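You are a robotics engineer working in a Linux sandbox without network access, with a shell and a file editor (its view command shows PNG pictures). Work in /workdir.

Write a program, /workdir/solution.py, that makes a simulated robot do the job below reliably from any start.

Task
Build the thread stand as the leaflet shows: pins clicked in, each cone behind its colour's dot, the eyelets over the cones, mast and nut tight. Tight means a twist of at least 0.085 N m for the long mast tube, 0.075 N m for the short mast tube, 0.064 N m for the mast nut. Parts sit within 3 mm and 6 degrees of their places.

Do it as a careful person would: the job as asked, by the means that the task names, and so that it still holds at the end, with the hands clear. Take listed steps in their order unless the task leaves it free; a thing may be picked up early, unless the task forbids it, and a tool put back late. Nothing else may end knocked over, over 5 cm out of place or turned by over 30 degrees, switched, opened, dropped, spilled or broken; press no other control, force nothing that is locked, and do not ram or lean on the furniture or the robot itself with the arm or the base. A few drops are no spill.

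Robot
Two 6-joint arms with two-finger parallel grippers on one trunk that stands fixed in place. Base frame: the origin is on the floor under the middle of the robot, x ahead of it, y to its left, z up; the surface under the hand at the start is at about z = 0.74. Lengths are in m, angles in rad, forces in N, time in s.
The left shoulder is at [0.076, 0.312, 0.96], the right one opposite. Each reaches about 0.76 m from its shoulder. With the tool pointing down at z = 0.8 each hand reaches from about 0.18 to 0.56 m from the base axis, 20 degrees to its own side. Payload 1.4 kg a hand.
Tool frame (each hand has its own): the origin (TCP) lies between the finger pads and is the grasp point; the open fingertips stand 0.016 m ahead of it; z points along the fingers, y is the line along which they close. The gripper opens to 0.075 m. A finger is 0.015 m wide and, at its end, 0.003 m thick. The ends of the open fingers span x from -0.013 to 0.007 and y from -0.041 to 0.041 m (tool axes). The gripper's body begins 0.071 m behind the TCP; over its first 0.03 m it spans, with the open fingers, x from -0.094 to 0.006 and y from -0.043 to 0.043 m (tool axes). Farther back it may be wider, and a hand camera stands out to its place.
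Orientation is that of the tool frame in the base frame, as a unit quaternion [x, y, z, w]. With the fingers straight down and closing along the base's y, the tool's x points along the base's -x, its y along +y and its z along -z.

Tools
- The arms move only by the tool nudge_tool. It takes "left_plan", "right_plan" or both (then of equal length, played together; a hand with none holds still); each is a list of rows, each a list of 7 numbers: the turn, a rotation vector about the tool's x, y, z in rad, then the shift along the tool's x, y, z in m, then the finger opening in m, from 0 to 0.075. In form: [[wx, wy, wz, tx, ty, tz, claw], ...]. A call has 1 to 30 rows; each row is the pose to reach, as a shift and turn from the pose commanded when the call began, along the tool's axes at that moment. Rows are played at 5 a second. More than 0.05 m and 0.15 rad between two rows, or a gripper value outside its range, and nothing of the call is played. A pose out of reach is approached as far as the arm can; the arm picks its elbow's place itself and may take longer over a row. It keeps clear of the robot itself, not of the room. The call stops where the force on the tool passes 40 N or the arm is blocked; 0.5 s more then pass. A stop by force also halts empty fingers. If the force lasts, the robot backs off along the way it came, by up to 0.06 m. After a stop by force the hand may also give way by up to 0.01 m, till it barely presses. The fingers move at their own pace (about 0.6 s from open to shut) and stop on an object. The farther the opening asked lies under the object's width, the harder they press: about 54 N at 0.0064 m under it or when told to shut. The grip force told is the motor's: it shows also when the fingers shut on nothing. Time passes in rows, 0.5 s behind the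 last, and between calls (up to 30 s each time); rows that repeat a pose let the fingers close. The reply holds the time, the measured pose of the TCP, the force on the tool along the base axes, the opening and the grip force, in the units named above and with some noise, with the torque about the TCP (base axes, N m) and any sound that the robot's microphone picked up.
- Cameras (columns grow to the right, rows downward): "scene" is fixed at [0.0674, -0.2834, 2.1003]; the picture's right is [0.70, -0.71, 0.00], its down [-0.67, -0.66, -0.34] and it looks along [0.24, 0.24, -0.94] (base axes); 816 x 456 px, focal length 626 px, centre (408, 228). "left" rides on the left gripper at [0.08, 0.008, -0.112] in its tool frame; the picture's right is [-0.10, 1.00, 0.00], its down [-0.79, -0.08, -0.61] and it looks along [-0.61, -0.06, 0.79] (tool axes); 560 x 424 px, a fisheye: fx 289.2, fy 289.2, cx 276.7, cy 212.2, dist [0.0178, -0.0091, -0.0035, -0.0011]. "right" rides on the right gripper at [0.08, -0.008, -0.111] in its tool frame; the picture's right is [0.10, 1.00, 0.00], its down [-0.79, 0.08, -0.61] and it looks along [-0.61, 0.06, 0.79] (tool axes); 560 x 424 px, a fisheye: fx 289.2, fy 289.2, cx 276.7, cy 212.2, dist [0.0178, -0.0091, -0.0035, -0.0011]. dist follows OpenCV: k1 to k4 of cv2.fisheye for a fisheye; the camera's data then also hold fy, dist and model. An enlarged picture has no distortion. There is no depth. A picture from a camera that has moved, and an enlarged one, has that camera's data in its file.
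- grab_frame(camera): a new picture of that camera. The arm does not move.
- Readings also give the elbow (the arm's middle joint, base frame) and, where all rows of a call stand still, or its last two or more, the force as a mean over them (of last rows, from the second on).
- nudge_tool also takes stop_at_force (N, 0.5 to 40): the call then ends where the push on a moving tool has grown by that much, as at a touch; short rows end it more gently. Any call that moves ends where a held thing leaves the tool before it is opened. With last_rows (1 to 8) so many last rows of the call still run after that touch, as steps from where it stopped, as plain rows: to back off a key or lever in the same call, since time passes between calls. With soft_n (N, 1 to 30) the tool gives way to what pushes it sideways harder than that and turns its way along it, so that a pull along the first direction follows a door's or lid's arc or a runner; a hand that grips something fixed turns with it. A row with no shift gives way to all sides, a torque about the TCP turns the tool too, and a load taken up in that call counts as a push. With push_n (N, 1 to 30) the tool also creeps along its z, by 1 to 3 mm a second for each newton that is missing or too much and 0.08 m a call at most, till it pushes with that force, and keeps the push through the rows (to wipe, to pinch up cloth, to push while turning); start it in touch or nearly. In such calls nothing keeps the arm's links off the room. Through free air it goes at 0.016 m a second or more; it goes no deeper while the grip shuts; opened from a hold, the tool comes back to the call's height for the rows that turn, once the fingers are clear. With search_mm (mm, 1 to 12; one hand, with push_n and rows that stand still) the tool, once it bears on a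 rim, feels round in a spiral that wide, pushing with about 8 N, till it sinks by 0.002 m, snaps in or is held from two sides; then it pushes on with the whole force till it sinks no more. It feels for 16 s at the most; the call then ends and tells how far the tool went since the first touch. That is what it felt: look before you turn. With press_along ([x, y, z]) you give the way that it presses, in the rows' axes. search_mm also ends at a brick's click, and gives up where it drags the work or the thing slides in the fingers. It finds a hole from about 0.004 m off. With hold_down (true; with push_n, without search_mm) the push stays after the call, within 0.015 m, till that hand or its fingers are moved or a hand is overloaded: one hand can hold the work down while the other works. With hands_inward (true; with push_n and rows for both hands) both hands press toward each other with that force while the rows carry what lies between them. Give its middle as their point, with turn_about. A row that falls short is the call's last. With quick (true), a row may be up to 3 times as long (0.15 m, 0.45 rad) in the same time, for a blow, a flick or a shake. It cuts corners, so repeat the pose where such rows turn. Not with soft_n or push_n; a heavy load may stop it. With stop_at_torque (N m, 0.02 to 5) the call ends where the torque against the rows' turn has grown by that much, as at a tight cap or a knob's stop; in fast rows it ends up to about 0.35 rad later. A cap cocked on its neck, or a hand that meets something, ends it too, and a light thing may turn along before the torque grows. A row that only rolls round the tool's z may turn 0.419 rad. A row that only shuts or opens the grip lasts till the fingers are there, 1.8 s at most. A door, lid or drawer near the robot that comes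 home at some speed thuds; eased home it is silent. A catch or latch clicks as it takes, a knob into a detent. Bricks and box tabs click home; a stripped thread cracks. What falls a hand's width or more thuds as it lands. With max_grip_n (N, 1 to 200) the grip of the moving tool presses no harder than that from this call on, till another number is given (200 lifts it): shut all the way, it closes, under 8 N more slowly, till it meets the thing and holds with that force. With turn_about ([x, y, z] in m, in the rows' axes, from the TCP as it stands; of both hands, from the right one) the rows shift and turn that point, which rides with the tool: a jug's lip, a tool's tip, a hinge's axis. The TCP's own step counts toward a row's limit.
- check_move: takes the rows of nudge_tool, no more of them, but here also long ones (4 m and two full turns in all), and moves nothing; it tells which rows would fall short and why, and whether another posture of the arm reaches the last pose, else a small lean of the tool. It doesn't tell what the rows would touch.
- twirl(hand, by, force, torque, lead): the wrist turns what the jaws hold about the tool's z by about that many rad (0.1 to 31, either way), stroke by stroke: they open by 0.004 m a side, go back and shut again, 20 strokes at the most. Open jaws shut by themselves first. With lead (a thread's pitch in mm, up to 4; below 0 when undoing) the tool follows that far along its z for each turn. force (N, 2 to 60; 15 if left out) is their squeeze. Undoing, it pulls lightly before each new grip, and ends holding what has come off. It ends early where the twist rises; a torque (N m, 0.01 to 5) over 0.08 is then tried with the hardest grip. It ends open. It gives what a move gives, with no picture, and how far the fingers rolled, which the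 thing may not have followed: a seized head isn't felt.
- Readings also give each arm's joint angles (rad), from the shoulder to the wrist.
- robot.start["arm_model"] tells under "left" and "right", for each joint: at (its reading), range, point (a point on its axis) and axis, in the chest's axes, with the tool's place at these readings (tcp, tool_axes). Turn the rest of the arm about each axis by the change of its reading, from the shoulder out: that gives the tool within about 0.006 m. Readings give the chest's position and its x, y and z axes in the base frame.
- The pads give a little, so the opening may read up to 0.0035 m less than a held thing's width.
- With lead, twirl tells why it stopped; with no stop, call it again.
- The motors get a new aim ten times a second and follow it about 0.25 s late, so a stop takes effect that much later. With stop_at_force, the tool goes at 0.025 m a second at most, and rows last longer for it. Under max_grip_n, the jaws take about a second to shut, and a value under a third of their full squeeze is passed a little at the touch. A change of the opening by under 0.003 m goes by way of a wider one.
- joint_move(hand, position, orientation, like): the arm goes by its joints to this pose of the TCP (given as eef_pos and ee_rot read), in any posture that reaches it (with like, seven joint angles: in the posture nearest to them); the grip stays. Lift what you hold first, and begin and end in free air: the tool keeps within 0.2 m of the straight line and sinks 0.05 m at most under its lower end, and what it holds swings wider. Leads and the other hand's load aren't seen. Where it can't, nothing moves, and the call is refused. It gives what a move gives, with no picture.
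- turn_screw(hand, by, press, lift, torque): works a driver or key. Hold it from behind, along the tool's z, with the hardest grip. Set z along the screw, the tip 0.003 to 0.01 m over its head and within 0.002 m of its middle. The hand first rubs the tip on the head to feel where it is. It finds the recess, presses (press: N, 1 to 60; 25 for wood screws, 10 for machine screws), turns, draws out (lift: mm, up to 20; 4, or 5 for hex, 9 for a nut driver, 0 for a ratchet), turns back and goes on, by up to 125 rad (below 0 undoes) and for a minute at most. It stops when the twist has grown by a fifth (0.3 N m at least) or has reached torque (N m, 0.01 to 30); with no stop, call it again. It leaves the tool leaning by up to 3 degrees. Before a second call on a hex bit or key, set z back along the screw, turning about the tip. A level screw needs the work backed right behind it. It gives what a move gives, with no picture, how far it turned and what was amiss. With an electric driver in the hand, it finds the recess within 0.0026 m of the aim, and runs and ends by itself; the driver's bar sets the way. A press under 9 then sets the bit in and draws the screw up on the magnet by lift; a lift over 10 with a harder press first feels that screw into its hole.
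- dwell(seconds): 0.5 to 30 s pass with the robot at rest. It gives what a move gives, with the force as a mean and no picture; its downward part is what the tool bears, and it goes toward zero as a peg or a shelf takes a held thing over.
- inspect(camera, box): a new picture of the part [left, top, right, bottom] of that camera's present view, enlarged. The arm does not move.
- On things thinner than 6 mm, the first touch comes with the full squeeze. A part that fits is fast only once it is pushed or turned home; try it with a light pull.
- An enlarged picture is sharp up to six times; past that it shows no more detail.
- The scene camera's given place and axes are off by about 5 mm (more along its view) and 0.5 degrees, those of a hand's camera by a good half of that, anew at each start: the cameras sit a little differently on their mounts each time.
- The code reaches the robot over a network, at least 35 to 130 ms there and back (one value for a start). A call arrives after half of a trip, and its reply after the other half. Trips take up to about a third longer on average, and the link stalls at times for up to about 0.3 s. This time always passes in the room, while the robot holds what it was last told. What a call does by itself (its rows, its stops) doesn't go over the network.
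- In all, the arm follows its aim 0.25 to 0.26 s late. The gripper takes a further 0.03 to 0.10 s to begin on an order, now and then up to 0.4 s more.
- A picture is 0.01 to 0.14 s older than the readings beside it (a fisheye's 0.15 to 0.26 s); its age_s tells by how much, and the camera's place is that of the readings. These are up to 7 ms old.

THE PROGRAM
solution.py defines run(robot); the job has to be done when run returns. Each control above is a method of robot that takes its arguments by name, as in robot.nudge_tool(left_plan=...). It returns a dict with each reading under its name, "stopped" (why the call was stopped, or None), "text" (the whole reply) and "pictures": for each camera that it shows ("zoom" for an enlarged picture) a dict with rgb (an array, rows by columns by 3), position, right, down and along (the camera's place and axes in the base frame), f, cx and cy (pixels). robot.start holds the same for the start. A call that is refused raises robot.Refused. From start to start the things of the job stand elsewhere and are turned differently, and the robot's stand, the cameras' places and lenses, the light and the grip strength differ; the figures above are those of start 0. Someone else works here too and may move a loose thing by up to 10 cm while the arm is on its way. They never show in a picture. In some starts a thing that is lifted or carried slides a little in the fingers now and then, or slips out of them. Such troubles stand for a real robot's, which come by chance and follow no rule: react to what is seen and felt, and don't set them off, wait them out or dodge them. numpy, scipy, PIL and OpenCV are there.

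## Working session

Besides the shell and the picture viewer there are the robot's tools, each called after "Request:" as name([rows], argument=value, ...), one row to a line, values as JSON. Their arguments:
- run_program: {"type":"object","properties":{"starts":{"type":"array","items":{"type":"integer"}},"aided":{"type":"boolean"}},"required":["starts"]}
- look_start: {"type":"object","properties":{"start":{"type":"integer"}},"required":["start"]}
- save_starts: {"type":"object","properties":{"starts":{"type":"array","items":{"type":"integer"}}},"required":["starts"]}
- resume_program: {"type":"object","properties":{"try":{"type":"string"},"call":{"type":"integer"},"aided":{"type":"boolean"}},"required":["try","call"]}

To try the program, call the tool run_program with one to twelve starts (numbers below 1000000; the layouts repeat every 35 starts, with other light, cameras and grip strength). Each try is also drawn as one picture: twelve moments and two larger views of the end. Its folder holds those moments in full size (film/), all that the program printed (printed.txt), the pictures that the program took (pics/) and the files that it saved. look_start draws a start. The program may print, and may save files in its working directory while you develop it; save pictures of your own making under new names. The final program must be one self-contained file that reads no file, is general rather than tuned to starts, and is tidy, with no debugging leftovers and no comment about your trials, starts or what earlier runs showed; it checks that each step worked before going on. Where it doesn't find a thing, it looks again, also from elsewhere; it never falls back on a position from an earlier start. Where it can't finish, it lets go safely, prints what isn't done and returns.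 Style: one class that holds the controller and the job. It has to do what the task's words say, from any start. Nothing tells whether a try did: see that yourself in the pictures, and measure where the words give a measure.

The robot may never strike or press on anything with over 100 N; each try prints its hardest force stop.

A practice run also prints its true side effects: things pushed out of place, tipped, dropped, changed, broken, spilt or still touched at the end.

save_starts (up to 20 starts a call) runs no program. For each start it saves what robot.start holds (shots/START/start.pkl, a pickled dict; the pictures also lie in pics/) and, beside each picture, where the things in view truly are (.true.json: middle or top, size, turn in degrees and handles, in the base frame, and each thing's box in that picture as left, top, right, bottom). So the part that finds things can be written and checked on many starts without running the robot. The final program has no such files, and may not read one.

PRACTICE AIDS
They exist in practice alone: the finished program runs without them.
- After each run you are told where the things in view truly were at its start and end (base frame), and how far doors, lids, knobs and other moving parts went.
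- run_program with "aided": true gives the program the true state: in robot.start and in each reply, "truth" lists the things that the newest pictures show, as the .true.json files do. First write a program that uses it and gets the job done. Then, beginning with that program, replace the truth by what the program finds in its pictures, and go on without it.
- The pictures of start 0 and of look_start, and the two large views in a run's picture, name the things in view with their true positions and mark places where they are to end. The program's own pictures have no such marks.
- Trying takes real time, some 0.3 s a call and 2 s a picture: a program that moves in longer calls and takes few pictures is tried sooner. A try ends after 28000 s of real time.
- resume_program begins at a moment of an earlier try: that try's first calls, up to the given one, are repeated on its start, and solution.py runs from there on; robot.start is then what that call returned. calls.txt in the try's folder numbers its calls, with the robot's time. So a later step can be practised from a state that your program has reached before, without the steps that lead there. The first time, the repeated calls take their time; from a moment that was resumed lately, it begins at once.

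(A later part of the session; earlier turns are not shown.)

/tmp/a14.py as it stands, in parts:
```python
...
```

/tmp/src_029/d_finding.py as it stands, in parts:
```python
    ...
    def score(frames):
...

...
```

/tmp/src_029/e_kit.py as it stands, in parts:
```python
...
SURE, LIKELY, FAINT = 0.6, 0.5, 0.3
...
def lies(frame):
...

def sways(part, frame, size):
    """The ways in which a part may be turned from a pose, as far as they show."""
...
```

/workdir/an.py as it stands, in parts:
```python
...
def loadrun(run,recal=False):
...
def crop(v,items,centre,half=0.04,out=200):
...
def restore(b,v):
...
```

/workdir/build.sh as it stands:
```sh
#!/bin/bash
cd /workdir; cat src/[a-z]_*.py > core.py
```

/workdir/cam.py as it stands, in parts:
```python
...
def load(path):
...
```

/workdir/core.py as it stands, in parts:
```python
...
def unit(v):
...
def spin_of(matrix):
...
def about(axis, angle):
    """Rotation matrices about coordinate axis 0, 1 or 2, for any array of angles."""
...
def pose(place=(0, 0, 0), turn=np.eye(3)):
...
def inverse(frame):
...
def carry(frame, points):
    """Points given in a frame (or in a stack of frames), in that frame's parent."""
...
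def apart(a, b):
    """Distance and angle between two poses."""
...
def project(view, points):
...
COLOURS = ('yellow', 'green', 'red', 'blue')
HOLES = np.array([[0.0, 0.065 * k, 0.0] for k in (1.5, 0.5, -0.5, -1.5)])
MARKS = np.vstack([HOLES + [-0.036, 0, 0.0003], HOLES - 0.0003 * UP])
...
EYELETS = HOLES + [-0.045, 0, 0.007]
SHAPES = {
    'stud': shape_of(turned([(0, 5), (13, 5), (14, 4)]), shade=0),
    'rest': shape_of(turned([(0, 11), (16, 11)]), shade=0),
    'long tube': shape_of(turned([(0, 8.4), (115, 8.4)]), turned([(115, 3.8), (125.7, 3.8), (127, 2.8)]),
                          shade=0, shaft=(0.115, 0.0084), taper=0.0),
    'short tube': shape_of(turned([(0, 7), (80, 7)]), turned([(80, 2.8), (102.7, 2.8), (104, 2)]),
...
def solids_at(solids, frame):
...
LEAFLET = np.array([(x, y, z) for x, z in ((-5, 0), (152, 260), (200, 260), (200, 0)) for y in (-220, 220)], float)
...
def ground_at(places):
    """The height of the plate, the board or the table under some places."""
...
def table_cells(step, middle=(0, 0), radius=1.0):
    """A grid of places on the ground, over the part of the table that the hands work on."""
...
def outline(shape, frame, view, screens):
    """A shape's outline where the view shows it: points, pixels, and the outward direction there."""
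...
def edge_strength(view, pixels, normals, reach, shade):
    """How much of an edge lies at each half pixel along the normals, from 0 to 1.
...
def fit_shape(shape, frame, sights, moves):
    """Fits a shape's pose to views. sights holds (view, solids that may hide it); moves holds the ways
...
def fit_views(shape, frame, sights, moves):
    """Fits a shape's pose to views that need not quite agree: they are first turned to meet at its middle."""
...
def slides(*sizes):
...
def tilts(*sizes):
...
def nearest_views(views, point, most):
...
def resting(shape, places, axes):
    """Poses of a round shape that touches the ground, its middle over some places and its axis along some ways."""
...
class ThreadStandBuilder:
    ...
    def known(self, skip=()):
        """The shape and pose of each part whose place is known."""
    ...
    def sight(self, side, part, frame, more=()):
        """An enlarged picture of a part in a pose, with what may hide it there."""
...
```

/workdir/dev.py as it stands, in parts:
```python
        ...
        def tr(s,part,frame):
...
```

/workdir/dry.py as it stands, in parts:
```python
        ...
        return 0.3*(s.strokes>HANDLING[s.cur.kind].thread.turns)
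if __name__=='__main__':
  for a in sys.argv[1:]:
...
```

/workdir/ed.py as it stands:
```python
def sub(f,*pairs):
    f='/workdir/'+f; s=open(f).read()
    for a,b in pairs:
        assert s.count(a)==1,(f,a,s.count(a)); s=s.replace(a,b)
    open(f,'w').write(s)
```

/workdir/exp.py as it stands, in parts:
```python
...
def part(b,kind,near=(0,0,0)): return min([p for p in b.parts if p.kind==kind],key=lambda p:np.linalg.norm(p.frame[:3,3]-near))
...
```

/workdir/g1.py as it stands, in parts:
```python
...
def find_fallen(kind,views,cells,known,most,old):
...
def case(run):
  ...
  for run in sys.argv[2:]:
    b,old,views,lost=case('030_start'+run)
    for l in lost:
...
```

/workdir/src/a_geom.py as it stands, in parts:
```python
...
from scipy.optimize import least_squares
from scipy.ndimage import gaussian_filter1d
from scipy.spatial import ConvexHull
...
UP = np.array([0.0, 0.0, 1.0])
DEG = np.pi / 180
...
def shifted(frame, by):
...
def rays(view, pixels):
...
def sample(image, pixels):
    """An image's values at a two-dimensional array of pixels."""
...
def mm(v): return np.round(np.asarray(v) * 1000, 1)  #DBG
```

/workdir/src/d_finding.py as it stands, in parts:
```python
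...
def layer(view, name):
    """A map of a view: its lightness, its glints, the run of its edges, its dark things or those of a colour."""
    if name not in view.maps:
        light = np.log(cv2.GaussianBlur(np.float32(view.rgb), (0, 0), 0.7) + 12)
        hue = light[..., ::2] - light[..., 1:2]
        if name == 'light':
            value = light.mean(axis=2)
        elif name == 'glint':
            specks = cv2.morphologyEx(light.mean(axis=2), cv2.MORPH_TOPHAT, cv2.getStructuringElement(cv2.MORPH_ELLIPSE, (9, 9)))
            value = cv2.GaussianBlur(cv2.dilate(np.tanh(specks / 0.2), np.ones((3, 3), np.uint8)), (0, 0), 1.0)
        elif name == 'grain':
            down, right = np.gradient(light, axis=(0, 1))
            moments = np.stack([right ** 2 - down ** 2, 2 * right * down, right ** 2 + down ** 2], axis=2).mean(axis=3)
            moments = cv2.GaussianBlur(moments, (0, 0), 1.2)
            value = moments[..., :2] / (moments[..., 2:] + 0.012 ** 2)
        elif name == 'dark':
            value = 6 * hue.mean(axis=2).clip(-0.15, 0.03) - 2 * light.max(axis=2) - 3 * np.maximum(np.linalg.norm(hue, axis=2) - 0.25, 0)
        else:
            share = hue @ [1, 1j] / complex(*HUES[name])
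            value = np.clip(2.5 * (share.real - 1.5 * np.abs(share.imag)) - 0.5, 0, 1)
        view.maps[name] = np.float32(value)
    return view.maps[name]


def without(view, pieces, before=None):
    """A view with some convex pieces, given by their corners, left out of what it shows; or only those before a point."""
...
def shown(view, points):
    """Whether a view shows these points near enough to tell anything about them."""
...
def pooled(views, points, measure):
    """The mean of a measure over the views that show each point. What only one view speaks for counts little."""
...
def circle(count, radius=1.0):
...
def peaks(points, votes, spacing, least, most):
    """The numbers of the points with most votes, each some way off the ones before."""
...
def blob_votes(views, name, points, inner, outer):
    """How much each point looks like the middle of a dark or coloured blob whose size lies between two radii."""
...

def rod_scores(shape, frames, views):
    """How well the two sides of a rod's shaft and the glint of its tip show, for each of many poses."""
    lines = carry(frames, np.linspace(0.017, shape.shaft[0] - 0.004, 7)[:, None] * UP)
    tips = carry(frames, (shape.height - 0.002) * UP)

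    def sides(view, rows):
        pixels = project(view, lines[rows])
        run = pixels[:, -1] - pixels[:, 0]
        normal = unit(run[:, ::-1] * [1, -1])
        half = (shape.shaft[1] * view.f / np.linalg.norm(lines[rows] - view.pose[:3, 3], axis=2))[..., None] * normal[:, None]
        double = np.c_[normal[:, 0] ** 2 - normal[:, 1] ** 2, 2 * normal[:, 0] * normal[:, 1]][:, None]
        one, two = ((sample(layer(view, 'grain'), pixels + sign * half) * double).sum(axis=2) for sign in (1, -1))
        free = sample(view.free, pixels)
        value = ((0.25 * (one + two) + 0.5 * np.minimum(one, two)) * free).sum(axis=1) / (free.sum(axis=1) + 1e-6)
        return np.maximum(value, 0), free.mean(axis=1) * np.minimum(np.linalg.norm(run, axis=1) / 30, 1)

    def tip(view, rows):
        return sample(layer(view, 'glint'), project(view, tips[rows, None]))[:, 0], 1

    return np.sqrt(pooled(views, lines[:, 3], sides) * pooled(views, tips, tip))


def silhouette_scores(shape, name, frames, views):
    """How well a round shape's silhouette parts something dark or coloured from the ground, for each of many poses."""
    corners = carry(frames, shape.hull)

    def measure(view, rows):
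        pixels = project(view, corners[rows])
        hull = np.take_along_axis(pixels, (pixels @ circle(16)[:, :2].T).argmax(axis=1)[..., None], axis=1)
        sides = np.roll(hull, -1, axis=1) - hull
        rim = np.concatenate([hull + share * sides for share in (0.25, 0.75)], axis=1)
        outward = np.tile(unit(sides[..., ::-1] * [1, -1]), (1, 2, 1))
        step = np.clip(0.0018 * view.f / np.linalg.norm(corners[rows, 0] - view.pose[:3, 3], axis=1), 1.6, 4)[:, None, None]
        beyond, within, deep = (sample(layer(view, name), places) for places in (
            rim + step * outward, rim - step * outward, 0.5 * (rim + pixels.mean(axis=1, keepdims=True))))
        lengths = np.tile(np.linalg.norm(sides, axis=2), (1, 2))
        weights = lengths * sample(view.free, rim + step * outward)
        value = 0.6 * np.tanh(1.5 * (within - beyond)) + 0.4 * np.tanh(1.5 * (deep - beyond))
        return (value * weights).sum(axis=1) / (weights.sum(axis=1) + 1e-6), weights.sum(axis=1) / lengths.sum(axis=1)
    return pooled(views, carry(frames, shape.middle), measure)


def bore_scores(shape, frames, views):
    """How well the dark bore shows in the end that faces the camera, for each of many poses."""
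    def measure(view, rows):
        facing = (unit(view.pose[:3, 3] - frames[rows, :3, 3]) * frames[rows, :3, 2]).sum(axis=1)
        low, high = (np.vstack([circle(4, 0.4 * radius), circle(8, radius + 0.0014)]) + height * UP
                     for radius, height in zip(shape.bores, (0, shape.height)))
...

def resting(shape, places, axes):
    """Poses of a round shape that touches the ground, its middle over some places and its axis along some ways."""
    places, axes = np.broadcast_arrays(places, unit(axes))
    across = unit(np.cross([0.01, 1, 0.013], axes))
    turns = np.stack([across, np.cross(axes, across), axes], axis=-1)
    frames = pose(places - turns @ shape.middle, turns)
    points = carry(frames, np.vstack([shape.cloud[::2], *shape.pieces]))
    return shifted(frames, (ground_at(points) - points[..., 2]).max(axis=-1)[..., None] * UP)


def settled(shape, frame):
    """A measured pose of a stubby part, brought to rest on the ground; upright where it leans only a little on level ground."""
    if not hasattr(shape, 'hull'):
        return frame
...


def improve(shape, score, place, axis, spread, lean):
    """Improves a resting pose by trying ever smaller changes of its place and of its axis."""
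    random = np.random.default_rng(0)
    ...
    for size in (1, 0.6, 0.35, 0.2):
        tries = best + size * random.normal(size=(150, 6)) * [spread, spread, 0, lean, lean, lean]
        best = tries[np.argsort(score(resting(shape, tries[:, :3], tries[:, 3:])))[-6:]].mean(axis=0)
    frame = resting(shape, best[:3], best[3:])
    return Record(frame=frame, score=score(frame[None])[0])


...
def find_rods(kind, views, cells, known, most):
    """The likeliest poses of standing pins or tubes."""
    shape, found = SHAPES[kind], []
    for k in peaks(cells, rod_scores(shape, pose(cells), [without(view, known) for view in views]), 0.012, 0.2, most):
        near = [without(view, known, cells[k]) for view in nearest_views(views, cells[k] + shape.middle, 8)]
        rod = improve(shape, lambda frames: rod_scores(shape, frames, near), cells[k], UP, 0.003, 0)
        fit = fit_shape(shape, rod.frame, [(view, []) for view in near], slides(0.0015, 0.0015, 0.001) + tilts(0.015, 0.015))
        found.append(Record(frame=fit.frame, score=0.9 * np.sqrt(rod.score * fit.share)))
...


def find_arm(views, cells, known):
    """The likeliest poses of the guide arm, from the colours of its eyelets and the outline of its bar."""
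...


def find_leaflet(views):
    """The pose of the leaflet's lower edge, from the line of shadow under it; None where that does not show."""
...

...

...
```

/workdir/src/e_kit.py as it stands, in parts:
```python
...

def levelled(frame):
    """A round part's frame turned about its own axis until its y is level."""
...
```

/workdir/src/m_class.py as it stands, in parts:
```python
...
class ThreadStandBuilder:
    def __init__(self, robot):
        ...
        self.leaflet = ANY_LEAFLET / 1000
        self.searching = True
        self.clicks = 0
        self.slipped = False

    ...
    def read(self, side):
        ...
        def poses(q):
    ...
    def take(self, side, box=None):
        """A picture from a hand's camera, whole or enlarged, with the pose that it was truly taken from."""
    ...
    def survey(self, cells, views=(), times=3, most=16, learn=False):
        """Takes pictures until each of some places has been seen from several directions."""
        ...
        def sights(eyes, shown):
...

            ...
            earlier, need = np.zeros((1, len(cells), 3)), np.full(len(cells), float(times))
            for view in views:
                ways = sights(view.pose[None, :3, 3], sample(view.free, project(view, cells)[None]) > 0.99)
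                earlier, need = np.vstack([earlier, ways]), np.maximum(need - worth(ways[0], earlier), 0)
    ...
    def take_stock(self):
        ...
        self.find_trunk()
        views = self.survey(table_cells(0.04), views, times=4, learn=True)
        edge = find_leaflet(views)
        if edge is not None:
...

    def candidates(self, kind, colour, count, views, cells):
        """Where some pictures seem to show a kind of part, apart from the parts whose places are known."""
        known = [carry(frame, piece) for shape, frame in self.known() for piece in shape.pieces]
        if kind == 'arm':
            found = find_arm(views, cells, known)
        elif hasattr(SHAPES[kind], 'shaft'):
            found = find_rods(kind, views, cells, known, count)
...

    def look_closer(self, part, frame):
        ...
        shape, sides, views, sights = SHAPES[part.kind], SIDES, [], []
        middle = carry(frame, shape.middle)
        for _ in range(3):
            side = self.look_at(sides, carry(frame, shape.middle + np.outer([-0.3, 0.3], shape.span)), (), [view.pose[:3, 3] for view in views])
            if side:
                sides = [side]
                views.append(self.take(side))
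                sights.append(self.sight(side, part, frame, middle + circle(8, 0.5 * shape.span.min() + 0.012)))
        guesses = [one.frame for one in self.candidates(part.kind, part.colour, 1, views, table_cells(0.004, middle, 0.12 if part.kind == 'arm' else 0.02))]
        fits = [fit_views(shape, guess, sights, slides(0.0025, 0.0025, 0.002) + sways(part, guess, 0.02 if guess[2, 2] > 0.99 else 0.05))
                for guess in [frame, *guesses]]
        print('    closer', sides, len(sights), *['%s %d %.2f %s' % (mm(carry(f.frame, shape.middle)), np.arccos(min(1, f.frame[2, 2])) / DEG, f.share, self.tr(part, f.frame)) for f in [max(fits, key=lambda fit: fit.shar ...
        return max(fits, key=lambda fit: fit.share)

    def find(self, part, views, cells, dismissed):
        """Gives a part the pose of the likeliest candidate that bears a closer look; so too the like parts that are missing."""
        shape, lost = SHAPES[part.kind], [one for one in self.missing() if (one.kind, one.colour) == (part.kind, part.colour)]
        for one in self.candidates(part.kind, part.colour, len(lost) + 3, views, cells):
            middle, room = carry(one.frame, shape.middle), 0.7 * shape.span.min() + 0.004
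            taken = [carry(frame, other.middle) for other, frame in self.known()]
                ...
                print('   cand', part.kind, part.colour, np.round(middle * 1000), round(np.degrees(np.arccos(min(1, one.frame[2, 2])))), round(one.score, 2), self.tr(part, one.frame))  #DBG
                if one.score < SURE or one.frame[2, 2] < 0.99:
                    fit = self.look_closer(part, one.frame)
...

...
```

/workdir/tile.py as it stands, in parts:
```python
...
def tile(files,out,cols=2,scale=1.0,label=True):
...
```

```bash
cd /workdir; cat > /tmp/t2.py <<'E'
import sys; A=sys.argv[1:]
from g1 import *
from scipy.ndimage import maximum_filter1d
def lying(shape, place, way):
    frames = resting(shape, place, unit(way * [1, 1, 0]) + np.outer(np.arange(-9, 10) * 0.043, UP))
    return frames[carry(frames, shape.middle)[:, 2].argmin()]
def fit_rod(shape,frame,ws,sights,free):
    put=(lambda F:F) if free else (lambda F:lying(shape,carry(F,shape.middle),F[:3,2]))
    across=[*unit(np.cross(UP,frame[:3,2])),0,0,0]
    for size in (1,0.5): frame=fit_shape(shape,put(frame),ws,size*np.array([0.006*np.array(across)]+tilts(0,0,0.09)+(slides(0.003,0.003,0.004)+tilts(0.07,0.07))*free)).frame
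    ways=np.array([put(F) for F in frame@pose([[0,0,0],[0,0,shape.shaft[0]]],about(0,[0,np.pi]))]); steps=np.arange(-40,41)[:,None]*UP/1000
    scores,total=np.zeros((2,len(steps))),np.full((2,1),10.0)
    for view,screens in sights:
        for k,way in enumerate(ways):
            way=fit_shape(shape,way,[(view,screens)],[[*0.001*way[:3,k],0,0,0] for k in (0,1)]).frame
            line=outline(shape,way,view,[]); z=carry(inverse(way),line.points)[:,2]
            ends=(z<0.015)|(z>shape.shaft[0]-0.003)
            if ends.any():
                pixels=project(view,line.points[ends]+(steps@way[:3,:3].T)[:,None])
                hits=edge_strength(view,pixels.reshape(-1,2),np.tile(line.normals[ends],(len(steps),1)),4,0)[:,6:11].max(axis=1).reshape(len(steps),-1)
                run=unit(project(view,line.points[ends]+0.001*way[:3,2])-line.pixels[ends]); w=line.weights[ends]*(W+np.abs((run*line.normals[ends]).sum(axis=1)))
                scores[k]+=maximum_filter1d(hits@w,3); total[k]+=w.sum()
    scores/=total; k,j=np.unravel_index(scores.argmax(),scores.shape)
    F=put(ways[k]@pose(steps[j]))
    fit=fit_views(shape,F,sights,slides(0.001,0.001,0.001)+tilts(0.02,0.02,0.02))
    far=np.abs(np.arange(len(steps))-j)>5
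    return fit,scores[k,j],scores[k,far].max(),scores[1-k].max()
W=0.5
for run in A:
    b,old,views,lost=case('030_start'+run)
    for l in lost:
        if not hasattr(SHAPES[l.kind],'shaft') or l.tilt<5: continue
        kind=l.kind; sh=SHAPES[kind]; others=b.known()+[(SHAPES[o.kind],o.frame) for o in lost if o is not l]; known=[carry(frame, piece) for shape, frame in others for piece in shape.pieces]
        scr=np.vstack([solids_at(s.solids,f) for s,f in others]); zs=[(v,scr) for v in l.views if not v.whole]
        if not zs: continue
        ws=[(v,scr) for v in l.views if v.whole]+[(v,scr) for v in nearest_views(views,l.c,3)]
        done=[]
        for one in find_fallen(kind,views,table_cells(0.005,l.c,0.2),known,8,old)[:4]:
            m=carry(one.frame,sh.middle)
            if any(np.linalg.norm(m-d)<0.025 for d in done) or np.linalg.norm(m-l.c)>0.1: continue
            done.append(m); t0=time.time(); s=''
            for free in (0,1):
                fit,*sc=fit_rod(sh,one.frame,ws,zs,free)
                s+=' | e%d a%d share %.2f ends %.2f next %.2f other %.2f'%(1000*np.linalg.norm(carry(fit.frame,sh.middle)-l.c),np.arccos(np.clip(fit.frame[:3,2]@l.frame[:3,2],-1,1))/DEG,fit.share,*sc)
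            print(run,kind,l.tilt,'cand %.2f e%d'%(one.score,1000*np.linalg.norm(m-l.c)),s,flush=True)
E
export PYTHONPATH=$PYTHONPATH:/workdir; (python /tmp/t2.py 403 414 428 > /tmp/o1.txt 2>&1 &  python /tmp/t2.py 409 421  > /tmp/o2.txt 2>&1; wait); cat /tmp/o1.txt /tmp/o2.txt
```

```text
403 pin 98 cand 0.52 e9  | e8 a4 share 0.40 ends 0.31 next 0.25 other 0.21 | e1 a0 share 0.68 ends 0.44 next 0.28 other 0.32
403 pin 92 cand 0.54 e4  | e1 a0 share 0.75 ends 0.38 next 0.34 other 0.24 | e3 a0 share 0.61 ends 0.33 next 0.26 other 0.26
403 long tube 90 cand 0.57 e12  | e1 a1 share 0.77 ends 0.46 next 0.29 other 0.30 | e2 a2 share 0.74 ends 0.33 next 0.30 other 0.29
403 long tube 90 cand 0.45 e42  | e7 a9 share 0.24 ends 0.20 next 0.18 other 0.19 | e35 a35 share 0.36 ends 0.21 next 0.21 other 0.19
414 long tube 107 cand 0.37 e3  | e3 a0 share 0.52 ends 0.38 next 0.32 other 0.30 | e1 a0 share 0.57 ends 0.49 next 0.28 other 0.40
428 pin 92 cand 0.42 e19  | e13 a0 share 0.62 ends 0.28 next 0.26 other 0.24 | e8 a4 share 0.57 ends 0.34 next 0.25 other 0.27
409 pin 90 cand 0.53 e92  | e107 a175 share 0.37 ends 0.28 next 0.26 other 0.25 | e87 a173 share 0.53 ends 0.33 next 0.26 other 0.25
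409 pin 90 cand 0.44 e23  | e4 a0 share 0.68 ends 0.31 next 0.26 other 0.23 | e18 a175 share 0.58 ends 0.25 next 0.22 other 0.23
409 long tube 90 cand 0.51 e26  | e3 a0 share 0.62 ends 0.45 next 0.25 other 0.39 | e14 a179 share 0.55 ends 0.29 next 0.22 other 0.25
409 short tube 90 cand 0.35 e38  | e29 a149 share 0.49 ends 0.32 next 0.21 other 0.25 | e13 a37 share 0.31 ends 0.25 next 0.24 other 0.24
409 short tube 90 cand 0.27 e78  | e79 a16 share 0.58 ends 0.29 next 0.20 other 0.21 | e83 a15 share 0.48 ends 0.20 next 0.20 other 0.18
421 pin 92 cand 0.42 e70  | e89 a170 share 0.52 ends 0.35 next 0.27 other 0.34 | e88 a5 share 0.38 ends 0.32 next 0.31 other 0.29
421 short tube 90 cand 0.64 e20  | e1 a0 share 0.59 ends 0.53 next 0.29 other 0.40 | e1 a0 share 0.57 ends 0.40 next 0.25 other 0.30
```

```bash
cd /workdir; cp -r src /tmp/src_030; python - <<'E'
from ed import sub
sub('src/d_finding.py',
("""            value = moments[..., :2] / (moments[..., 2:] + 0.012 ** 2)
""","""            value = moments[..., :2] / (moments[..., 2:] + 0.012 ** 2)
        elif name == 'coarse grain':
            value = cv2.GaussianBlur(layer(view, 'grain'), (0, 0), 3)
"""),
('''def rod_scores(shape, frames, views):
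    """How well the two sides of a rod's shaft and the glint of its tip show, for each of many poses."""
    lines = carry(frames, np.linspace(0.017, shape.shaft[0] - 0.004, 7)[:, None] * UP)
    tips = carry(frames, (shape.height - 0.002) * UP)

    def sides(view, rows):''','''def side_scores(shape, frames, views, heights):
    """How well the two sides of a rod's shaft show at some heights along it, for each of many poses."""
    lines = carry(frames, np.outer(heights, UP))

    def measure(view, rows):'''),
('''        return np.maximum(value, 0), free.mean(axis=1) * np.minimum(np.linalg.norm(run, axis=1) / 30, 1)

    def tip(view, rows):
        return sample(layer(view, 'glint'), project(view, tips[rows, None]))[:, 0], 1

    return np.sqrt(pooled(views, lines[:, 3], sides) * pooled(views, tips, tip))
''','''        return np.maximum(value, 0), free.mean(axis=1) * np.minimum(np.linalg.norm(run, axis=1) / 30, 1)
    return pooled(views, lines.mean(axis=1), measure)


def standing_scores(shape, views, frames):
    """How well a standing rod's sides and the glint of its tip show, for each of many poses."""
    tips = carry(frames, (shape.height - 0.002) * UP)
    glints = pooled(views, tips, lambda view, rows: (sample(layer(view, 'glint'), project(view, tips[rows, None]))[:, 0], 1))
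    return np.sqrt(glints * side_scores(shape, frames, views, np.linspace(0.017, shape.shaft[0] - 0.004, 7)))


def fallen_scores(shape, views, frames):
    """How well a rod's sides show and then end where they should, for each of many poses; nothing where it could not rest so."""
    length, radius = shape.shaft
    points, steep = carry(frames, np.outer([0.004, length / 2, length - 0.004], UP)), np.abs(frames[:, 2, 2])
    lift = (points[..., 2] - ground_at(points)).min(axis=1) - np.where(steep > 0.7, 0.004, radius)
    rests = np.clip([1.6 - lift / 0.015, 2 + lift / 0.004, (np.abs(steep - 0.66) - 0.2) / 0.08], 0, 1).prod(axis=0)
    within = side_scores(shape, frames, views, np.linspace(0.004, length - 0.004, 9))
    return rests * np.maximum(within - 0.6 * side_scores(shape, frames, views, [-0.02, -0.008, length + 0.008, length + 0.02]), 0)


def edge_axes(views, points):
    """For each point, the direction in space that agrees best with the run of the edges round it in all views."""
    moments = np.zeros((len(points), 3, 3))
    for view in views:
        rows = shown(view, points)
        pixels = project(view, points[rows])
        grain = sample(layer(view, 'coarse grain'), pixels[:, None])[:, 0] @ [1, 1j]
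        ahead = pixels + np.c_[-np.sin(np.angle(grain) / 2), np.cos(np.angle(grain) / 2)]
        normals = unit(np.cross(rays(view, pixels), rays(view, ahead))) * np.abs(grain)[:, None]
        moments[rows] += normals[:, :, None] * normals[:, None]
    return np.linalg.eigh(moments)[1][..., 0]
'''),
('''def resting(shape, places, axes):
    """Poses of a round shape that touches the ground, its middle over some places and its axis along some ways."""
    places, axes = np.broadcast_arrays(places, unit(axes))
    across = unit(np.cross([0.01, 1, 0.013], axes))
    turns = np.stack([across, np.cross(axes, across), axes], axis=-1)
    frames = pose(places - turns @ shape.middle, turns)
    points''','''def floating(shape, places, axes):
    """Poses of a round shape with its middle at some places and its axis along some ways."""
    places, axes = np.broadcast_arrays(places, unit(axes))
    across = unit(np.cross([0.01, 1, 0.013], axes))
    turns = np.stack([across, np.cross(axes, across), axes], axis=-1)
    return pose(places - turns @ shape.middle, turns)


def resting(shape, places, axes):
    """Such poses, raised or lowered until the shape touches the ground."""
    frames = floating(shape, places, axes)
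    points'''),
('''def settled(shape, frame):''','''def lying(shape, frame):
    """The pose in which a rod comes to rest on its side, there and in that heading: of all slopes, the one with its middle lowest."""
    frames = resting(shape, carry(frame, shape.middle), unit(frame[:3, 2] * [1, 1, 0]) + np.outer(np.arange(-9, 10) * 0.043, UP))
    return frames[carry(frames, shape.middle)[:, 2].argmin()]


def upended(shape, frame):
    """A round part's pose with its two ends changed round."""
    return frame @ pose(getattr(shape, 'shaft', [shape.height])[0] * UP, about(0, np.pi))


def settled(shape, frame):'''),
('''def improve(shape, score, place, axis, spread, lean):
    """Improves a resting pose by trying ever smaller changes of its place and of its axis."""''',
'''def improve(shape, score, place, axis, spread, lean, put=resting):
    """Improves a round part's pose by trying ever smaller changes of its place and of its axis."""'''),
('''[spread, spread, 0, lean, lean, lean]
        best = tries[np.argsort(score(resting(shape, tries[:, :3], tries[:, 3:])))[-6:]].mean(axis=0)
    frame = resting(shape, best[:3], best[3:])''','''np.repeat([spread, lean], 3)
        best = tries[np.argsort(score(put(shape, tries[:, :3], tries[:, 3:])))[-6:]].mean(axis=0)
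    frame = put(shape, best[:3], best[3:])'''),
("rod_scores(shape, pose(cells), [without(view, known) for view in views])","standing_scores(shape, [without(view, known) for view in views], pose(cells))"),
("lambda frames: rod_scores(shape, frames, near)","functools.partial(standing_scores, shape, near)"),
('''def find_arm(views, cells, known):''','''def find_fallen(kind, views, earlier, cells, known):
    """The likeliest poses of a pin or tube that has fallen. What earlier views showed there too is no such thing."""
    shape, found = SHAPES[kind], []
    views = [without(view, known) for view in views]
    levels = np.array_split(np.vstack([cells + (shape.shaft[1] + height) * UP for height in np.arange(0, 0.06, 0.008)]), 8)
    frames = [floating(shape, points, edge_axes(views, points)) for points in levels]
    votes = np.concatenate([fallen_scores(shape, views, some) - fallen_scores(shape, earlier, some) for some in frames])
    points, frames = np.vstack(levels), np.vstack(frames)
    for k in peaks(points, votes, 0.025, 0.1, 8):
        now, before = (functools.partial(fallen_scores, shape, nearest_views(some, points[k], 8)) for some in (views, earlier))
        rod = improve(shape, now, points[k], frames[k, :3, 2], 0.004, 0.07, floating)
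        rod = improve(shape, now, carry(rod.frame, shape.middle), rod.frame[:3, 2], 0.002, 0.04, floating)
        old = improve(shape, before, carry(rod.frame, shape.middle), rod.frame[:3, 2], 0.0005, 0.01, floating)
        found.append(Record(frame=rod.frame, score=0.2 + 0.5 * (rod.score - old.score)))
    return found


def end_scores(shape, frame, sights, steps):
    """How well a rod's ends show in enlarged pictures, for each of some steps along its axis."""
    scores, total = np.zeros(len(steps)), 10.0
    for view, screens in sights:
        seen = fit_shape(shape, frame, [(view, screens)], [[*0.001 * frame[:3, k], 0, 0, 0] for k in (0, 1)]).frame
        line = outline(shape, seen, view, [])
        ends = np.abs(carry(inverse(seen), line.points)[:, 2] - 0.006 - shape.shaft[0] / 2) > shape.shaft[0] / 2 - 0.009
        if ends.any():
            pixels, normals = project(view, line.points[ends] + np.outer(steps, seen[:3, 2])[:, None]), line.normals[ends]
            hits = edge_strength(view, pixels.reshape(-1, 2), np.tile(normals, (len(steps), 1)), 4, 0)[:, 6:11].max(axis=1)
            weights = line.weights[ends] * (0.5 + np.abs((unit(pixels[1] - pixels[0]) * normals).sum(axis=1)))
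            scores, total = scores + maximum_filter1d(hits.reshape(len(steps), -1) @ weights, 3), total + weights.sum()
    return scores / total


def fit_fallen(shape, frame, wide_sights, sights):
    """Fits a fallen rod, on the ground or propped on something: first the line that it lies in, then its ends, either way round."""
    across, steps, fits = unit(np.cross(UP, frame[:3, 2])), np.arange(-0.04, 0.04, 0.001), []
    for aside in (None, -0.006, 0, 0.006)[:4 if lies(frame) else 1]:
        put = np.array if aside is None else functools.partial(lying, shape)
        moves = slides(0.005, 0.005, 0.004) + tilts(0.07, 0.07) if aside is None else [[*0.003 * across, 0, 0, 0]]
        line = shifted(frame, (aside or 0) * across)
        for size in (1, 0.5):
            line = fit_shape(shape, put(line), wide_sights, size * np.array(moves + tilts(0, 0, 0.09))).frame
        ways = [put(line), put(upended(shape, line))]
        scores = np.array([end_scores(shape, way, sights, steps) for way in ways])
        way, step = np.unravel_index(scores.argmax(), scores.shape)
        fits.append(fit_views(shape, put(ways[way] @ pose(steps[step] * UP)), sights, slides(0.001, 0.001, 0.001) + tilts(0.02, 0.02, 0.02)))
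        fits[-1].share += scores.max() - 0.65
    return max(fits, key=lambda fit: fit.share)


def find_arm(views, cells, known):'''),
)
sub('src/a_geom.py',("import gaussian_filter1d","import gaussian_filter1d, maximum_filter1d"))
sub('src/m_class.py',
("        self.searching = True\n        self.clicks","        self.first_views = []\n        self.searching = True\n        self.clicks"),
("        views = self.survey(table_cells(0.04), views, times=4, learn=True)\n        edge","        self.first_views = views = self.survey(table_cells(0.04), views, times=4, learn=True)\n        edge"),
('''    def candidates(self, kind, colour, count, views, cells):
        """Where some pictures seem to show a kind of part, apart from the parts whose places are known."""
        known = [carry(frame, piece) for shape, frame in self.known() for piece in shape.pieces]
        if kind == 'arm':
            found = find_arm(views, cells, known)
''','''    def candidates(self, kind, colour, count, views, cells, fallen=False):
        """Where some pictures seem to show a kind of part, apart from the parts whose places are known."""
        known = [carry(frame, piece) for shape, frame in self.known() for piece in shape.pieces]
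        if fallen:
            found = find_fallen(kind, views, self.first_views, cells, known)
        elif kind == 'arm':
            found = find_arm(views, cells, known)
'''),
('''        middle = carry(frame, shape.middle)
        for _ in range(3):
            side = self.look_at(sides, carry(frame, shape.middle + np.outer([-0.3, 0.3], shape.span)), (), [view.pose[:3, 3] for view in views])
            if side:
                sides = [side]
                views.append(self.take(side))
                sights.append(self.sight(side, part, frame, middle + circle(8, 0.5 * shape.span.min() + 0.012)))
        guesses = [one.frame for one in self.candidates(part.kind, part.colour, 1, views, table_cells(0.004, middle, 0.12 if part.kind == 'arm' else 0.02))]
        fits = [fit_views(shape, guess, sights, slides(0.0025, 0.0025, 0.002) + sways(part, guess, 0.02 if guess[2, 2] > 0.99 else 0.05))
                for guess in [frame, *guesses]]
        print('    closer', sides, len(sights), *['%s %d %.2f %s' % (mm(carry(f.frame, shape.middle)), np.arccos(min(1, f.frame[2, 2])) / DEG, f.share, self.tr(part, f.frame)) for f in [max(fits, key=lambda fit: fit.share)]])  #DBG
        return max(fits, key=lambda fit: fit.share)
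''','''        middle, fallen = carry(frame, shape.middle), hasattr(shape, 'shaft') and frame[2, 2] < 0.99
        for _ in range(3):
            side = self.look_at(sides, carry(frame, shape.middle + np.outer([-0.3, 0.3], shape.span)), (), [view.pose[:3, 3] for view in views])
            if side:
                sides = [side]
                views.append(self.take(side))
                sights.append(self.sight(side, part, frame, middle + circle(8, 0.08 if fallen else 0.5 * shape.span.min() + 0.012)))
        if fallen:
            best = fit_fallen(shape, frame, [(view, screens) for view, (_, screens) in zip(views, sights)], sights)
        else:
            found = self.candidates(part.kind, part.colour, 1, views, table_cells(0.004, middle, 0.13 if part.kind == 'arm' else 0.02))
            best = fit_closely(part, [frame, *(one.frame for one in found)], sights)
            if found and hasattr(shape, 'finned'):
                best.frame, best.share = best.frame if best.share > 0.28 else found[0].frame, max(best.share, found[0].score - 0.17)
        print('    closer', sides, len(sights), '%s %d %.2f %s' % (mm(carry(best.frame, shape.middle)), np.arccos(min(1, best.frame[2, 2])) / DEG, best.share, self.tr(part, best.frame)))  #DBG
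        return best
'''),
('''        for one in self.candidates(part.kind, part.colour, len(lost) + 3, views, cells):
            middle, room''','''        for one in itertools.chain.from_iterable(self.candidates(part.kind, part.colour, len(lost) + 3, views, cells, fallen)
                                                 for fallen in (False, True)[:1 + hasattr(shape, 'shaft')] if lost):
            middle, room'''),
("if one.score < SURE or one.frame[2, 2] < 0.99:","if one.score < SURE or one.frame[2, 2] < 0.99 or part.kind == 'nut':"),
("                for view in views:\n                    view.maps.clear()","                for view in views + self.first_views:\n                    view.maps.clear()"),
)
sub('src/e_kit.py',('''def levelled(frame):''','''def fit_closely(part, guesses, sights):
    """The best fit of a part's outline from some guesses at its pose. A nut looks much the same either way up, so both are tried."""
    shape = SHAPES[part.kind]

    def fit(guess):
        return fit_views(shape, guess, sights, slides(0.0025, 0.0025, 0.002) + sways(part, guess, 0.02 if abs(guess[2, 2]) > 0.99 else 0.05))

    best = max(map(fit, guesses), key=lambda one: one.share + 0.02 * one.frame[2, 2])
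    other = fit(upended(shape, best.frame)) if part.kind == 'nut' else best
    return max(best, other, key=lambda one: one.share + 0.02 * one.frame[2, 2])


def levelled(frame):'''))
E
./build.sh; cat > g1.py <<'E'
from an import *
import re,glob,core
TP={**pickle.load(open('/tmp/tp1.pkl','rb')),**pickle.load(open('/tmp/tp2.pkl','rb'))}
def case(run):
    b,V,L=loadrun(run); txt=open(f'runs/{run}/out.txt').read()
    a,e=map(int,re.findall(r'SURVEY \w+ view (\d+)',txt)); views=V[a:e]; restore(b,V[a])
    lost=[Record(kind=m[0],c=np.array(m[1].split(),float)/1000,tilt=int(m[2]),k=int(m[3])) for m in re.findall(r'LOST ([a-z ]+) \[(.*?)\] (\d+) \S+ view (\d+)',txt)]
    for one,nxt,F in zip(lost,[l.k for l in lost[1:]]+[len(V)],TP[run]): one.views=V[one.k:nxt]; one.frame=F
    b.first_views=[v for v in V[:a] if v.whole][:28]; b.leaflet=carry(find_leaflet(b.first_views),LEAFLET/1000)
    return b,views,lost
if __name__=='__main__':
  kinds=sys.argv[1].split(',')
  for run in sys.argv[2:]:
    b,views,lost=case('030_start'+run); parts=list(b.parts); b.tr=lambda *a:''
    for l in lost:
        if l.kind.split()[-1] not in kinds or not l.views: continue
        sh=SHAPES[l.kind]; part=Record(kind=l.kind,colour='blue' if l.kind=='cone' else None,frame=None,seat=None)
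        b.parts=[p for p in parts if p.frame is not None]+[Record(kind=o.kind,colour=None,frame=o.frame,seat=None) for o in lost if o is not l]+[part]
        def look_at(sides,points,skip,eyes):
            global cur
            cur=l.views[2*len(eyes):2*len(eyes)+2]
            return 'left' if cur and np.linalg.norm(points.mean(axis=0)-l.c)<0.06 else None
        b.look_at=look_at; b.take=lambda s:cur[0]; b.sight=lambda s,p,f,m:(cur[1],np.vstack([solids_at(s.solids,f) for s,f in b.known()]))
        import io,contextlib; o=io.StringIO(); t0=time.time()
        with contextlib.redirect_stdout(o): b.find(part,views,table_cells(0.005,l.c,0.2),[])
        F=part.frame; tr=' '.join('c'+x.split()[-1] if 'cand' in x else 'v'+x.split()[-1] for x in o.getvalue().strip().split('\n') if x)
        print(run,l.kind,l.tilt,'NOT FOUND' if F is None else 'e%.1f a%d'%(1000*np.linalg.norm(carry(F,sh.middle)-l.c),np.arccos(np.clip(F[:3,2]@l.frame[:3,2],-1,1))/DEG),tr,'%.0fs'%(time.time()-t0),flush=True)
E
(python g1.py pin,tube,nut,cone 400 403 409 > /tmp/o1.txt 2>&1 &  python g1.py pin,tube,nut,cone 414 421 428 > /tmp/o2.txt 2>&1; wait); cat /tmp/o1.txt /tmp/o2.txt
```

```text
400 cone 0 e2.4 a0 c0.64 4s
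400 pin 0 e2.3 a0 c0.43 v0.51 4s
400 pin 0 e1.6 a0 c0.6 v0.60 2s
400 long tube 0 e2.2 a0 c0.56 v0.59 3s
400 short tube 0 e1.3 a0 c0.61 1s
400 nut 180 e1.2 a1 c0.66 v0.59 6s
403 cone 95 e1.0 a0 c0.37 v0.63 8s
403 pin 98 e1.6 a0 c0.53 v0.40 17s
403 pin 92 e1.6 a0 c0.56 v0.54 17s
403 long tube 90 e2.0 a0 c0.55 v0.40 15s
403 short tube 0 e1.7 a0 c0.44 v0.54 2s
409 cone 0 e1.7 a0 c0.62 1s
409 pin 0 e3.8 a0 c0.43 v0.54 3s
409 pin 90 e82.5 a7 c0.38 v0.00 c0.33 v0.00 c0.31 v0.00 c0.58 v-0.65 12s
409 long tube 90 e3.5 a0 c0.3 v0.00 c0.52 v0.08 c0.49 v0.36 23s
409 short tube 90 e42.7 a150 c0.33 v0.00 c0.56 v0.21 13s
409 nut 0 e0.9 a4 c0.69 v0.56 4s
414 cone 0 e2.7 a0 c0.66 2s
414 pin 0 e1.0 a0 c0.49 v0.54 4s
414 long tube 107 e0.5 a0 c0.48 v-0.65 c0.46 v0.39 18s
414 short tube 0 NOT FOUND c0.35 v0.00 c0.3 v0.00 c0.48 v-0.65 c0.44 v-0.65 c0.42 v-0.65 c0.39 v-0.65 c0.34 v-0.65 c0.33 v-0.65 12s
421 cone 0 e3.0 a0 c0.64 4s
421 pin 92 e1.8 a0 c0.31 v0.00 c0.48 v-0.65 c0.43 v-0.65 c0.41 v-0.65 c0.41 v-0.65 c0.38 v0.46 20s
421 pin 0 e2.1 a0 c0.6 v0.61 2s
421 long tube 0 e3.5 a0 c0.53 v0.59 3s
421 short tube 90 e1.5 a0 c0.34 v0.00 c0.56 v0.44 14s
428 cone 95 e1.7 a0 c0.36 v0.69 6s
428 pin 0 NOT FOUND c0.34 v-0.65 c0.34 v-0.65 c0.33 v-0.65 c0.32 v-0.65 c0.3 v-0.65 13s
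428 pin 92 e1.6 a0 c0.45 v0.44 17s
428 long tube 0 e2.1 a0 c0.49 v0.55 3s
428 short tube 0 e0.9 a0 c0.53 v0.54 3s
428 nut 0 e1.6 a2 c0.73 v0.67 5s
```

```bash
cd /workdir; python - <<'E'
from ed import sub
sub('src/d_finding.py',("score=0.2 + 0.5 * (rod.score - old.score)","score=0.26 + 0.2 * (rod.score - old.score)"),("scores.max() - 0.65","scores.max() - 0.6"),
('''    """The likeliest poses of standing pins or tubes."""
    shape, found = SHAPES[kind], []
    for k in peaks(cells, standing_scores(shape, [without(view, known) for view in views], pose(cells)), 0.012, 0.2, most):
        near = [without(view, known, cells[k]) for view in nearest_views(views, cells[k] + shape.middle, 8)]
        rod = improve(shape, functools.partial(standing_scores, shape, near), cells[k], UP, 0.003, 0)
''','''    """The likeliest poses of pins or tubes that stand on the ground, or on top of a rest."""
    shape, found, feet = SHAPES[kind], [], np.vstack([cells, cells + 0.012 * UP])
    votes = standing_scores(shape, [without(view, known) for view in views], pose(feet)) * np.repeat([1, 0.8], len(cells))
    for k in peaks(feet * [1, 1, 0], votes, 0.012, 0.2, most):
        near = [without(view, known, feet[k]) for view in nearest_views(views, feet[k] + shape.middle, 8)]
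        rod = improve(shape, functools.partial(standing_scores, shape, near), feet[k] + shape.middle, UP, 0.003, 0, resting if k < len(cells) else floating)
'''))
E
./build.sh; cat > /tmp/t3.py <<'E'
from g1 import *
b,views,lost=case('030_start414'); l=[l for l in lost if l.kind=='short tube'][0]; sh=SHAPES[l.kind]
known=[carry(frame, piece) for shape, frame in b.known()+[(SHAPES[o.kind],o.frame) for o in lost if o is not l] for piece in shape.pieces]
cells=table_cells(0.005,l.c,0.012); print(standing_scores(sh,[without(v,known) for v in views],pose(cells)).max(),standing_scores(sh,views,pose(cells)).max(),standing_scores(sh,views,l.frame[None]))
tile([crop(v,[],l.c,0.07,240) for v in nearest_views(views,l.c,8)],'/tmp/o.png',6)
E
PYTHONPATH=$PYTHONPATH:/workdir python /tmp/t3.py; python g1.py pin 428
```

```text
0.2850105896726311 0.29180355246257306 [0.367]
428 pin 0 e2.0 a0 c0.55 v0.58 2s
428 pin 92 e1.6 a0 c0.36 v0.49 14s
```

View /tmp/o.png

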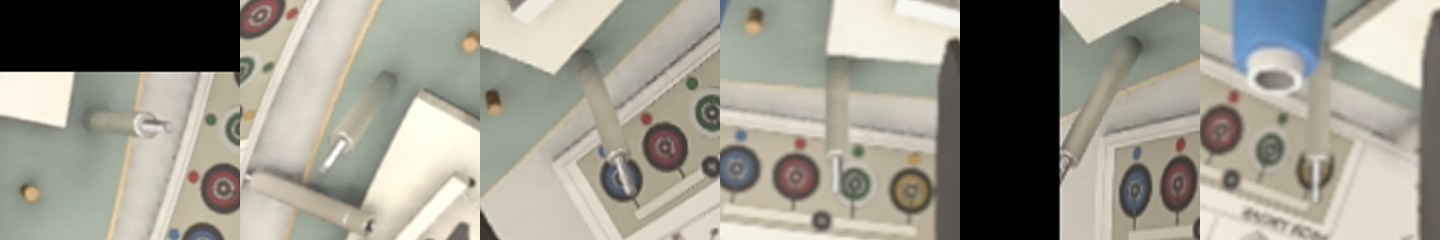

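```bash
cd /workdir; python - <<'E'
from ed import sub
s=open('src/d_finding.py').read()
a=s.index('def find_arm('); e=s.index('def find_leaflet(')
s=s[:a]+'''def find_arm(views, cells, known):
    """The likeliest poses of the guide arm, right way up, from the colours of its eyelets and the outline of its bar."""
    views, lines, found = [without(view, known) for view in views], [], []
    levels = cells + np.outer(np.arange(0.003, 0.04, 0.006), UP)[:, None]
    points = np.vstack(levels)
    off_dots = cdist(points, MARKS[:4]).min(axis=1) > 0.011
    spots_of = [points[peaks(points, off_dots * np.concatenate([blob_votes(views, colour, level, 0.004, 0.012) for level in levels]), 0.025, 0.05, 4)]
                for colour in COLOURS]
    for a, b in ((0, 3), (0, 2), (1, 3), (1, 2), (0, 1), (2, 3)):
        for one, two in itertools.product(spots_of[a], spots_of[b]):
            way = (one - two) / (EYELETS[a] - EYELETS[b])[1]
            line = pose(one - way * EYELETS[a, 1], about(2, np.arctan2(-way[0], way[1])) @ about(0, np.arcsin(unit(way)[2])))
            if abs(np.linalg.norm(way) - 1) < 0.1 and abs(way[2]) < 0.45 and all(max(np.divide(apart(line, old), (0.012, 0.2))) > 1 for old in lines):
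                lines.append(line)
    for line, roll in itertools.product(lines, (0, -0.22, 0.22, -0.44, 0.44)):
        frame = line @ pose(turn=about(1, roll)) @ pose(-EYELETS.mean(axis=0))
        fit = fit_shape(SHAPES['arm'], frame, [(view, []) for view in nearest_views(views, frame[:3, 3], 5)],
                        slides(0.003, 0.003, 0.004) + tilts(0.05, 0.05, 0.04))
        found.append(Record(frame=fit.frame, score=fit.share))
    return found


'''+s[e:]
open('src/d_finding.py','w').write(s)
sub('src/m_class.py',("len(lost) + 3","len(lost) + 5"))
E
./build.sh; cat > /tmp/t4.py <<'E'
from an import *
import glob
for run in sys.argv[1:]:
    b,V,L=loadrun(run.split('/')[1])
    lt=[t for t in b.robot.start['truth'] if t['name']=='long mast tube']; O=np.array([lt[0]['centre'][0]-0.045,lt[0]['centre'][1]+0.18,0.769])
    k=next(k for k,v in enumerate(V) if not v.whole); views=[v for v in V[:k-1]]; T=max([v.truth for v in views],key=len); b.leaflet=carry(find_leaflet(views),LEAFLET/1000)
    for p in b.parts[1:5]: p.frame=[q for q in V[k+7].state['parts'] if q.colour==p.colour][0].frame
    c=np.array([t for t in T if 'guide' in t['name']][0]['centre'])-O; t0=time.time(); found=b.candidates('arm',None,1,views,table_cells(0.005))
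    print(run[-3:],len(found),*['| %.2f %s %s'%(o.score,mm(carry(o.frame,SHAPES['arm'].middle)-c),(spin_of(o.frame[:3,:3])/DEG).round(1)) for o in found[:2]],'%.0fs'%(time.time()-t0),flush=True)
E
export PYTHONPATH=$PYTHONPATH:/workdir; (python g1.py arm 403 409 414 421 428 > /tmp/o1.txt 2>&1 &  python /tmp/t4.py runs/029_* > /tmp/o2.txt 2>&1; wait); cat /tmp/o1.txt /tmp/o2.txt
```

```text
403 arm 10 e2.6 a1 c0.62 37s
409 arm 83 e43.2 a81 c0.45 v0.35 66s
414 arm 0 e1.9 a5 c0.6 19s
421 arm 26 e0.6 a0 c0.76 v0.62 176s
428 arm 0 e3.0 a5 c0.8 27s
316 40 | 0.83 [0.3 0.3 1.5] [0.3 0.4 0.6] | 0.81 [ 0.9 -0.1  0.4] [ 0.1 -0.9  0.3] 39s
321 40 | 0.81 [ 1.8 -0.5 -3.8] [  0.3 -12.9   0.4] | 0.81 [-0.2  0.2  2.2] [-0.1  2.  -0.3] 32s
322 32 | 0.79 [ 1.3  0.  -0.5] [ 0.  -2.  -0.1] | 0.77 [1.9 0.  1.4] [-0.1 -4.5  0.1] 28s
323 25 | 0.82 [ 0.4 -0.3  0.7] [-0.1 -1.5  0.1] | 0.81 [ 0.4 -0.1  1.2] [-0.1 -0.2  0.1] 28s
332 35 | 0.88 [ 1.2 -0.   1.4] [-0.1  1.9 -0. ] | 0.88 [1.  0.1 1.6] [-0.2  1.6 -0.1] 37s
337 20 | 0.82 [ 0.3 -0.8  2.4] [-0.1 -1.1  0.1] | 0.82 [ 0.3 -0.8  2.4] [-0.2 -1.2  0.1] 32s
344 60 | 0.82 [ 0.5 -0.2  1.4] [-0.   0.  -0.1] | 0.81 [-0.8  0.   0.8] [ 0.  -5.1 -0. ] 40s
348 35 | 0.82 [-0.2  0.2  0.2] [-0.  -2.3 -0.1] | 0.81 [-0.2  0.2  0.2] [ 0.  -2.2 -0.1] 25s
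```

```bash
cd /workdir; python - <<'E'
from ed import sub
sub('src/d_finding.py',
('''def find_arm(views, cells, known):
    """The likeliest poses of the guide arm, right way up, from the colours of its eyelets and the outline of its bar."""
    views, lines, found = [without(view, known) for view in views], [], []
    levels = cells + np.outer(np.arange(0.003, 0.04, 0.006), UP)[:, None]
''','''def find_arm(views, cells, known, fallen):
    """The likeliest poses of the guide arm, from the colours of its eyelets and the outline of its bar.
    Unless it has fallen, it lies level on its rests."""
    views, lines, found = [without(view, known) for view in views], [], []
    levels = cells + np.outer(np.arange(0.003, 0.04, 0.006), UP)[:, None] if fallen else [cells[cells[:, 2] < 0] + 0.015 * UP]
'''),
("all(max(np.divide(apart(line, old), (0.012, 0.2))) > 1 for old in lines)","all(max(np.divide(apart(line, old), (0.008, 0.1))) > 1 for old in lines)"),
("""    for line, roll in itertools.product(lines, (0, -0.22, 0.22, -0.44, 0.44)):
""","""    lines.sort(key=lambda line: sum(np.linalg.norm(spots - carry(line, hole), axis=1).min(initial=0.015) for spots, hole in zip(spots_of, HOLES)))
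    for line, roll in itertools.product(lines[:4], (0, -0.22, 0.22, -0.44, 0.44) if fallen else (0,)):
"""),
("slides(0.003, 0.003, 0.004) + tilts(0.05, 0.05, 0.04)","slides(0.003, 0.003, 0.005) + tilts(0.05 * fallen, 0.05 * fallen, 0.04)"))
sub('src/m_class.py',
("""        if fallen:
            found = find_fallen(kind, views, self.first_views, cells, known)
        elif kind == 'arm':
            found = find_arm(views, cells, known)
""","""        if kind == 'arm':
            found = find_arm(views, cells, known, fallen)
        elif fallen:
            found = find_fallen(kind, views, self.first_views, cells, known)
"""),
("""        for one in itertools.chain.from_iterable(self.candidates(part.kind, part.colour, len(lost) + 5, views, cells, fallen)
                                                 for fallen in (False, True)[:1 + hasattr(shape, 'shaft')] if lost):
""","""        rounds = [False] if part.home is None else [True] if part.kind == 'arm' else [False, True]
        for one in (one for fallen in rounds if lost for one in self.candidates(part.kind, part.colour, len(lost) + 5, views, cells, fallen)):
"""),
("one.frame[2, 2] < 0.99 or part.kind == 'nut':","one.frame[2, 2] < 0.99 or views is not self.first_views:"))
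E
./build.sh; sed -i "s/frame=None,seat=None)$/frame=None,seat=None,home=None if l.kind in ('cone','nut') else 1)/" g1.py; sed -i 's/b.candidates(.arm.,None,1,views,table_cells(0.005))/b.candidates("arm",None,1,views,table_cells(0.005))/' /tmp/t4.py
export PYTHONPATH=$PYTHONPATH:/workdir; (python g1.py arm 403 414 421 428 > /tmp/o1.txt 2>&1 &  python /tmp/t4.py runs/029_* > /tmp/o2.txt 2>&1; wait); cat /tmp/o1.txt /tmp/o2.txt; python /tmp/a14.py 029_start332 029_start337
```

```text
403 arm 10 e2.2 a0 c0.61 v0.55 15s
414 arm 0 e1.1 a4 c0.61 v0.56 11s
421 arm 26 e0.6 a0 c0.76 v0.62 12s
428 arm 0 e2.0 a3 c0.8 v0.70 15s
316 1 | 0.80 [0.1 0.4 1.5] [0.  0.  0.3] 5s
321 2 | 0.79 [ 0.3 -0.5  3.5] [0.  0.  0.1] | 0.17 [ -13.8 -208.1   -0.9] [  -0.   -0. -157.] 5s
322 1 | 0.78 [ 1.4 -0.2  0.1] [ 0.   0.  -0.1] 5s
323 1 | 0.81 [ 0.4 -0.1  1.2] [0.  0.  0.1] 5s
332 1 | 0.86 [1.  0.2 1. ] [ 0.  0. -0.] 5s
337 1 | 0.82 [ 0.4 -0.9  2.7] [0.  0.  0.1] 6s
344 1 | 0.81 [ 0.5 -0.2  1.4] [ 0.   0.  -0.1] 5s
348 2 | 0.80 [-0.2  0.1  0.7] [ 0.   0.  -0.1] | 0.34 [255.   -5.9 -15.8] [  0.    0.  179.7] 5s
332 | 0.77 t0 T0 e0 | 0.74 t0 T0 e1 | 0.68 t101 T97 e1 | 0.42 t102 T0 e3 | 0.26 t111 FALSE mast n | 0.20 t117 FALSE overlo 30s
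337 | 0.60 t18 T20 e0 | 0.59 t0 T0 e1 | 0.53 t25 T30 e1 | 0.33 t103 T0 e5 | 0.30 t99 FALSE overlo | 0.29 t45 FALSE  | 0.21 t100 FALSE mast n 26s
```

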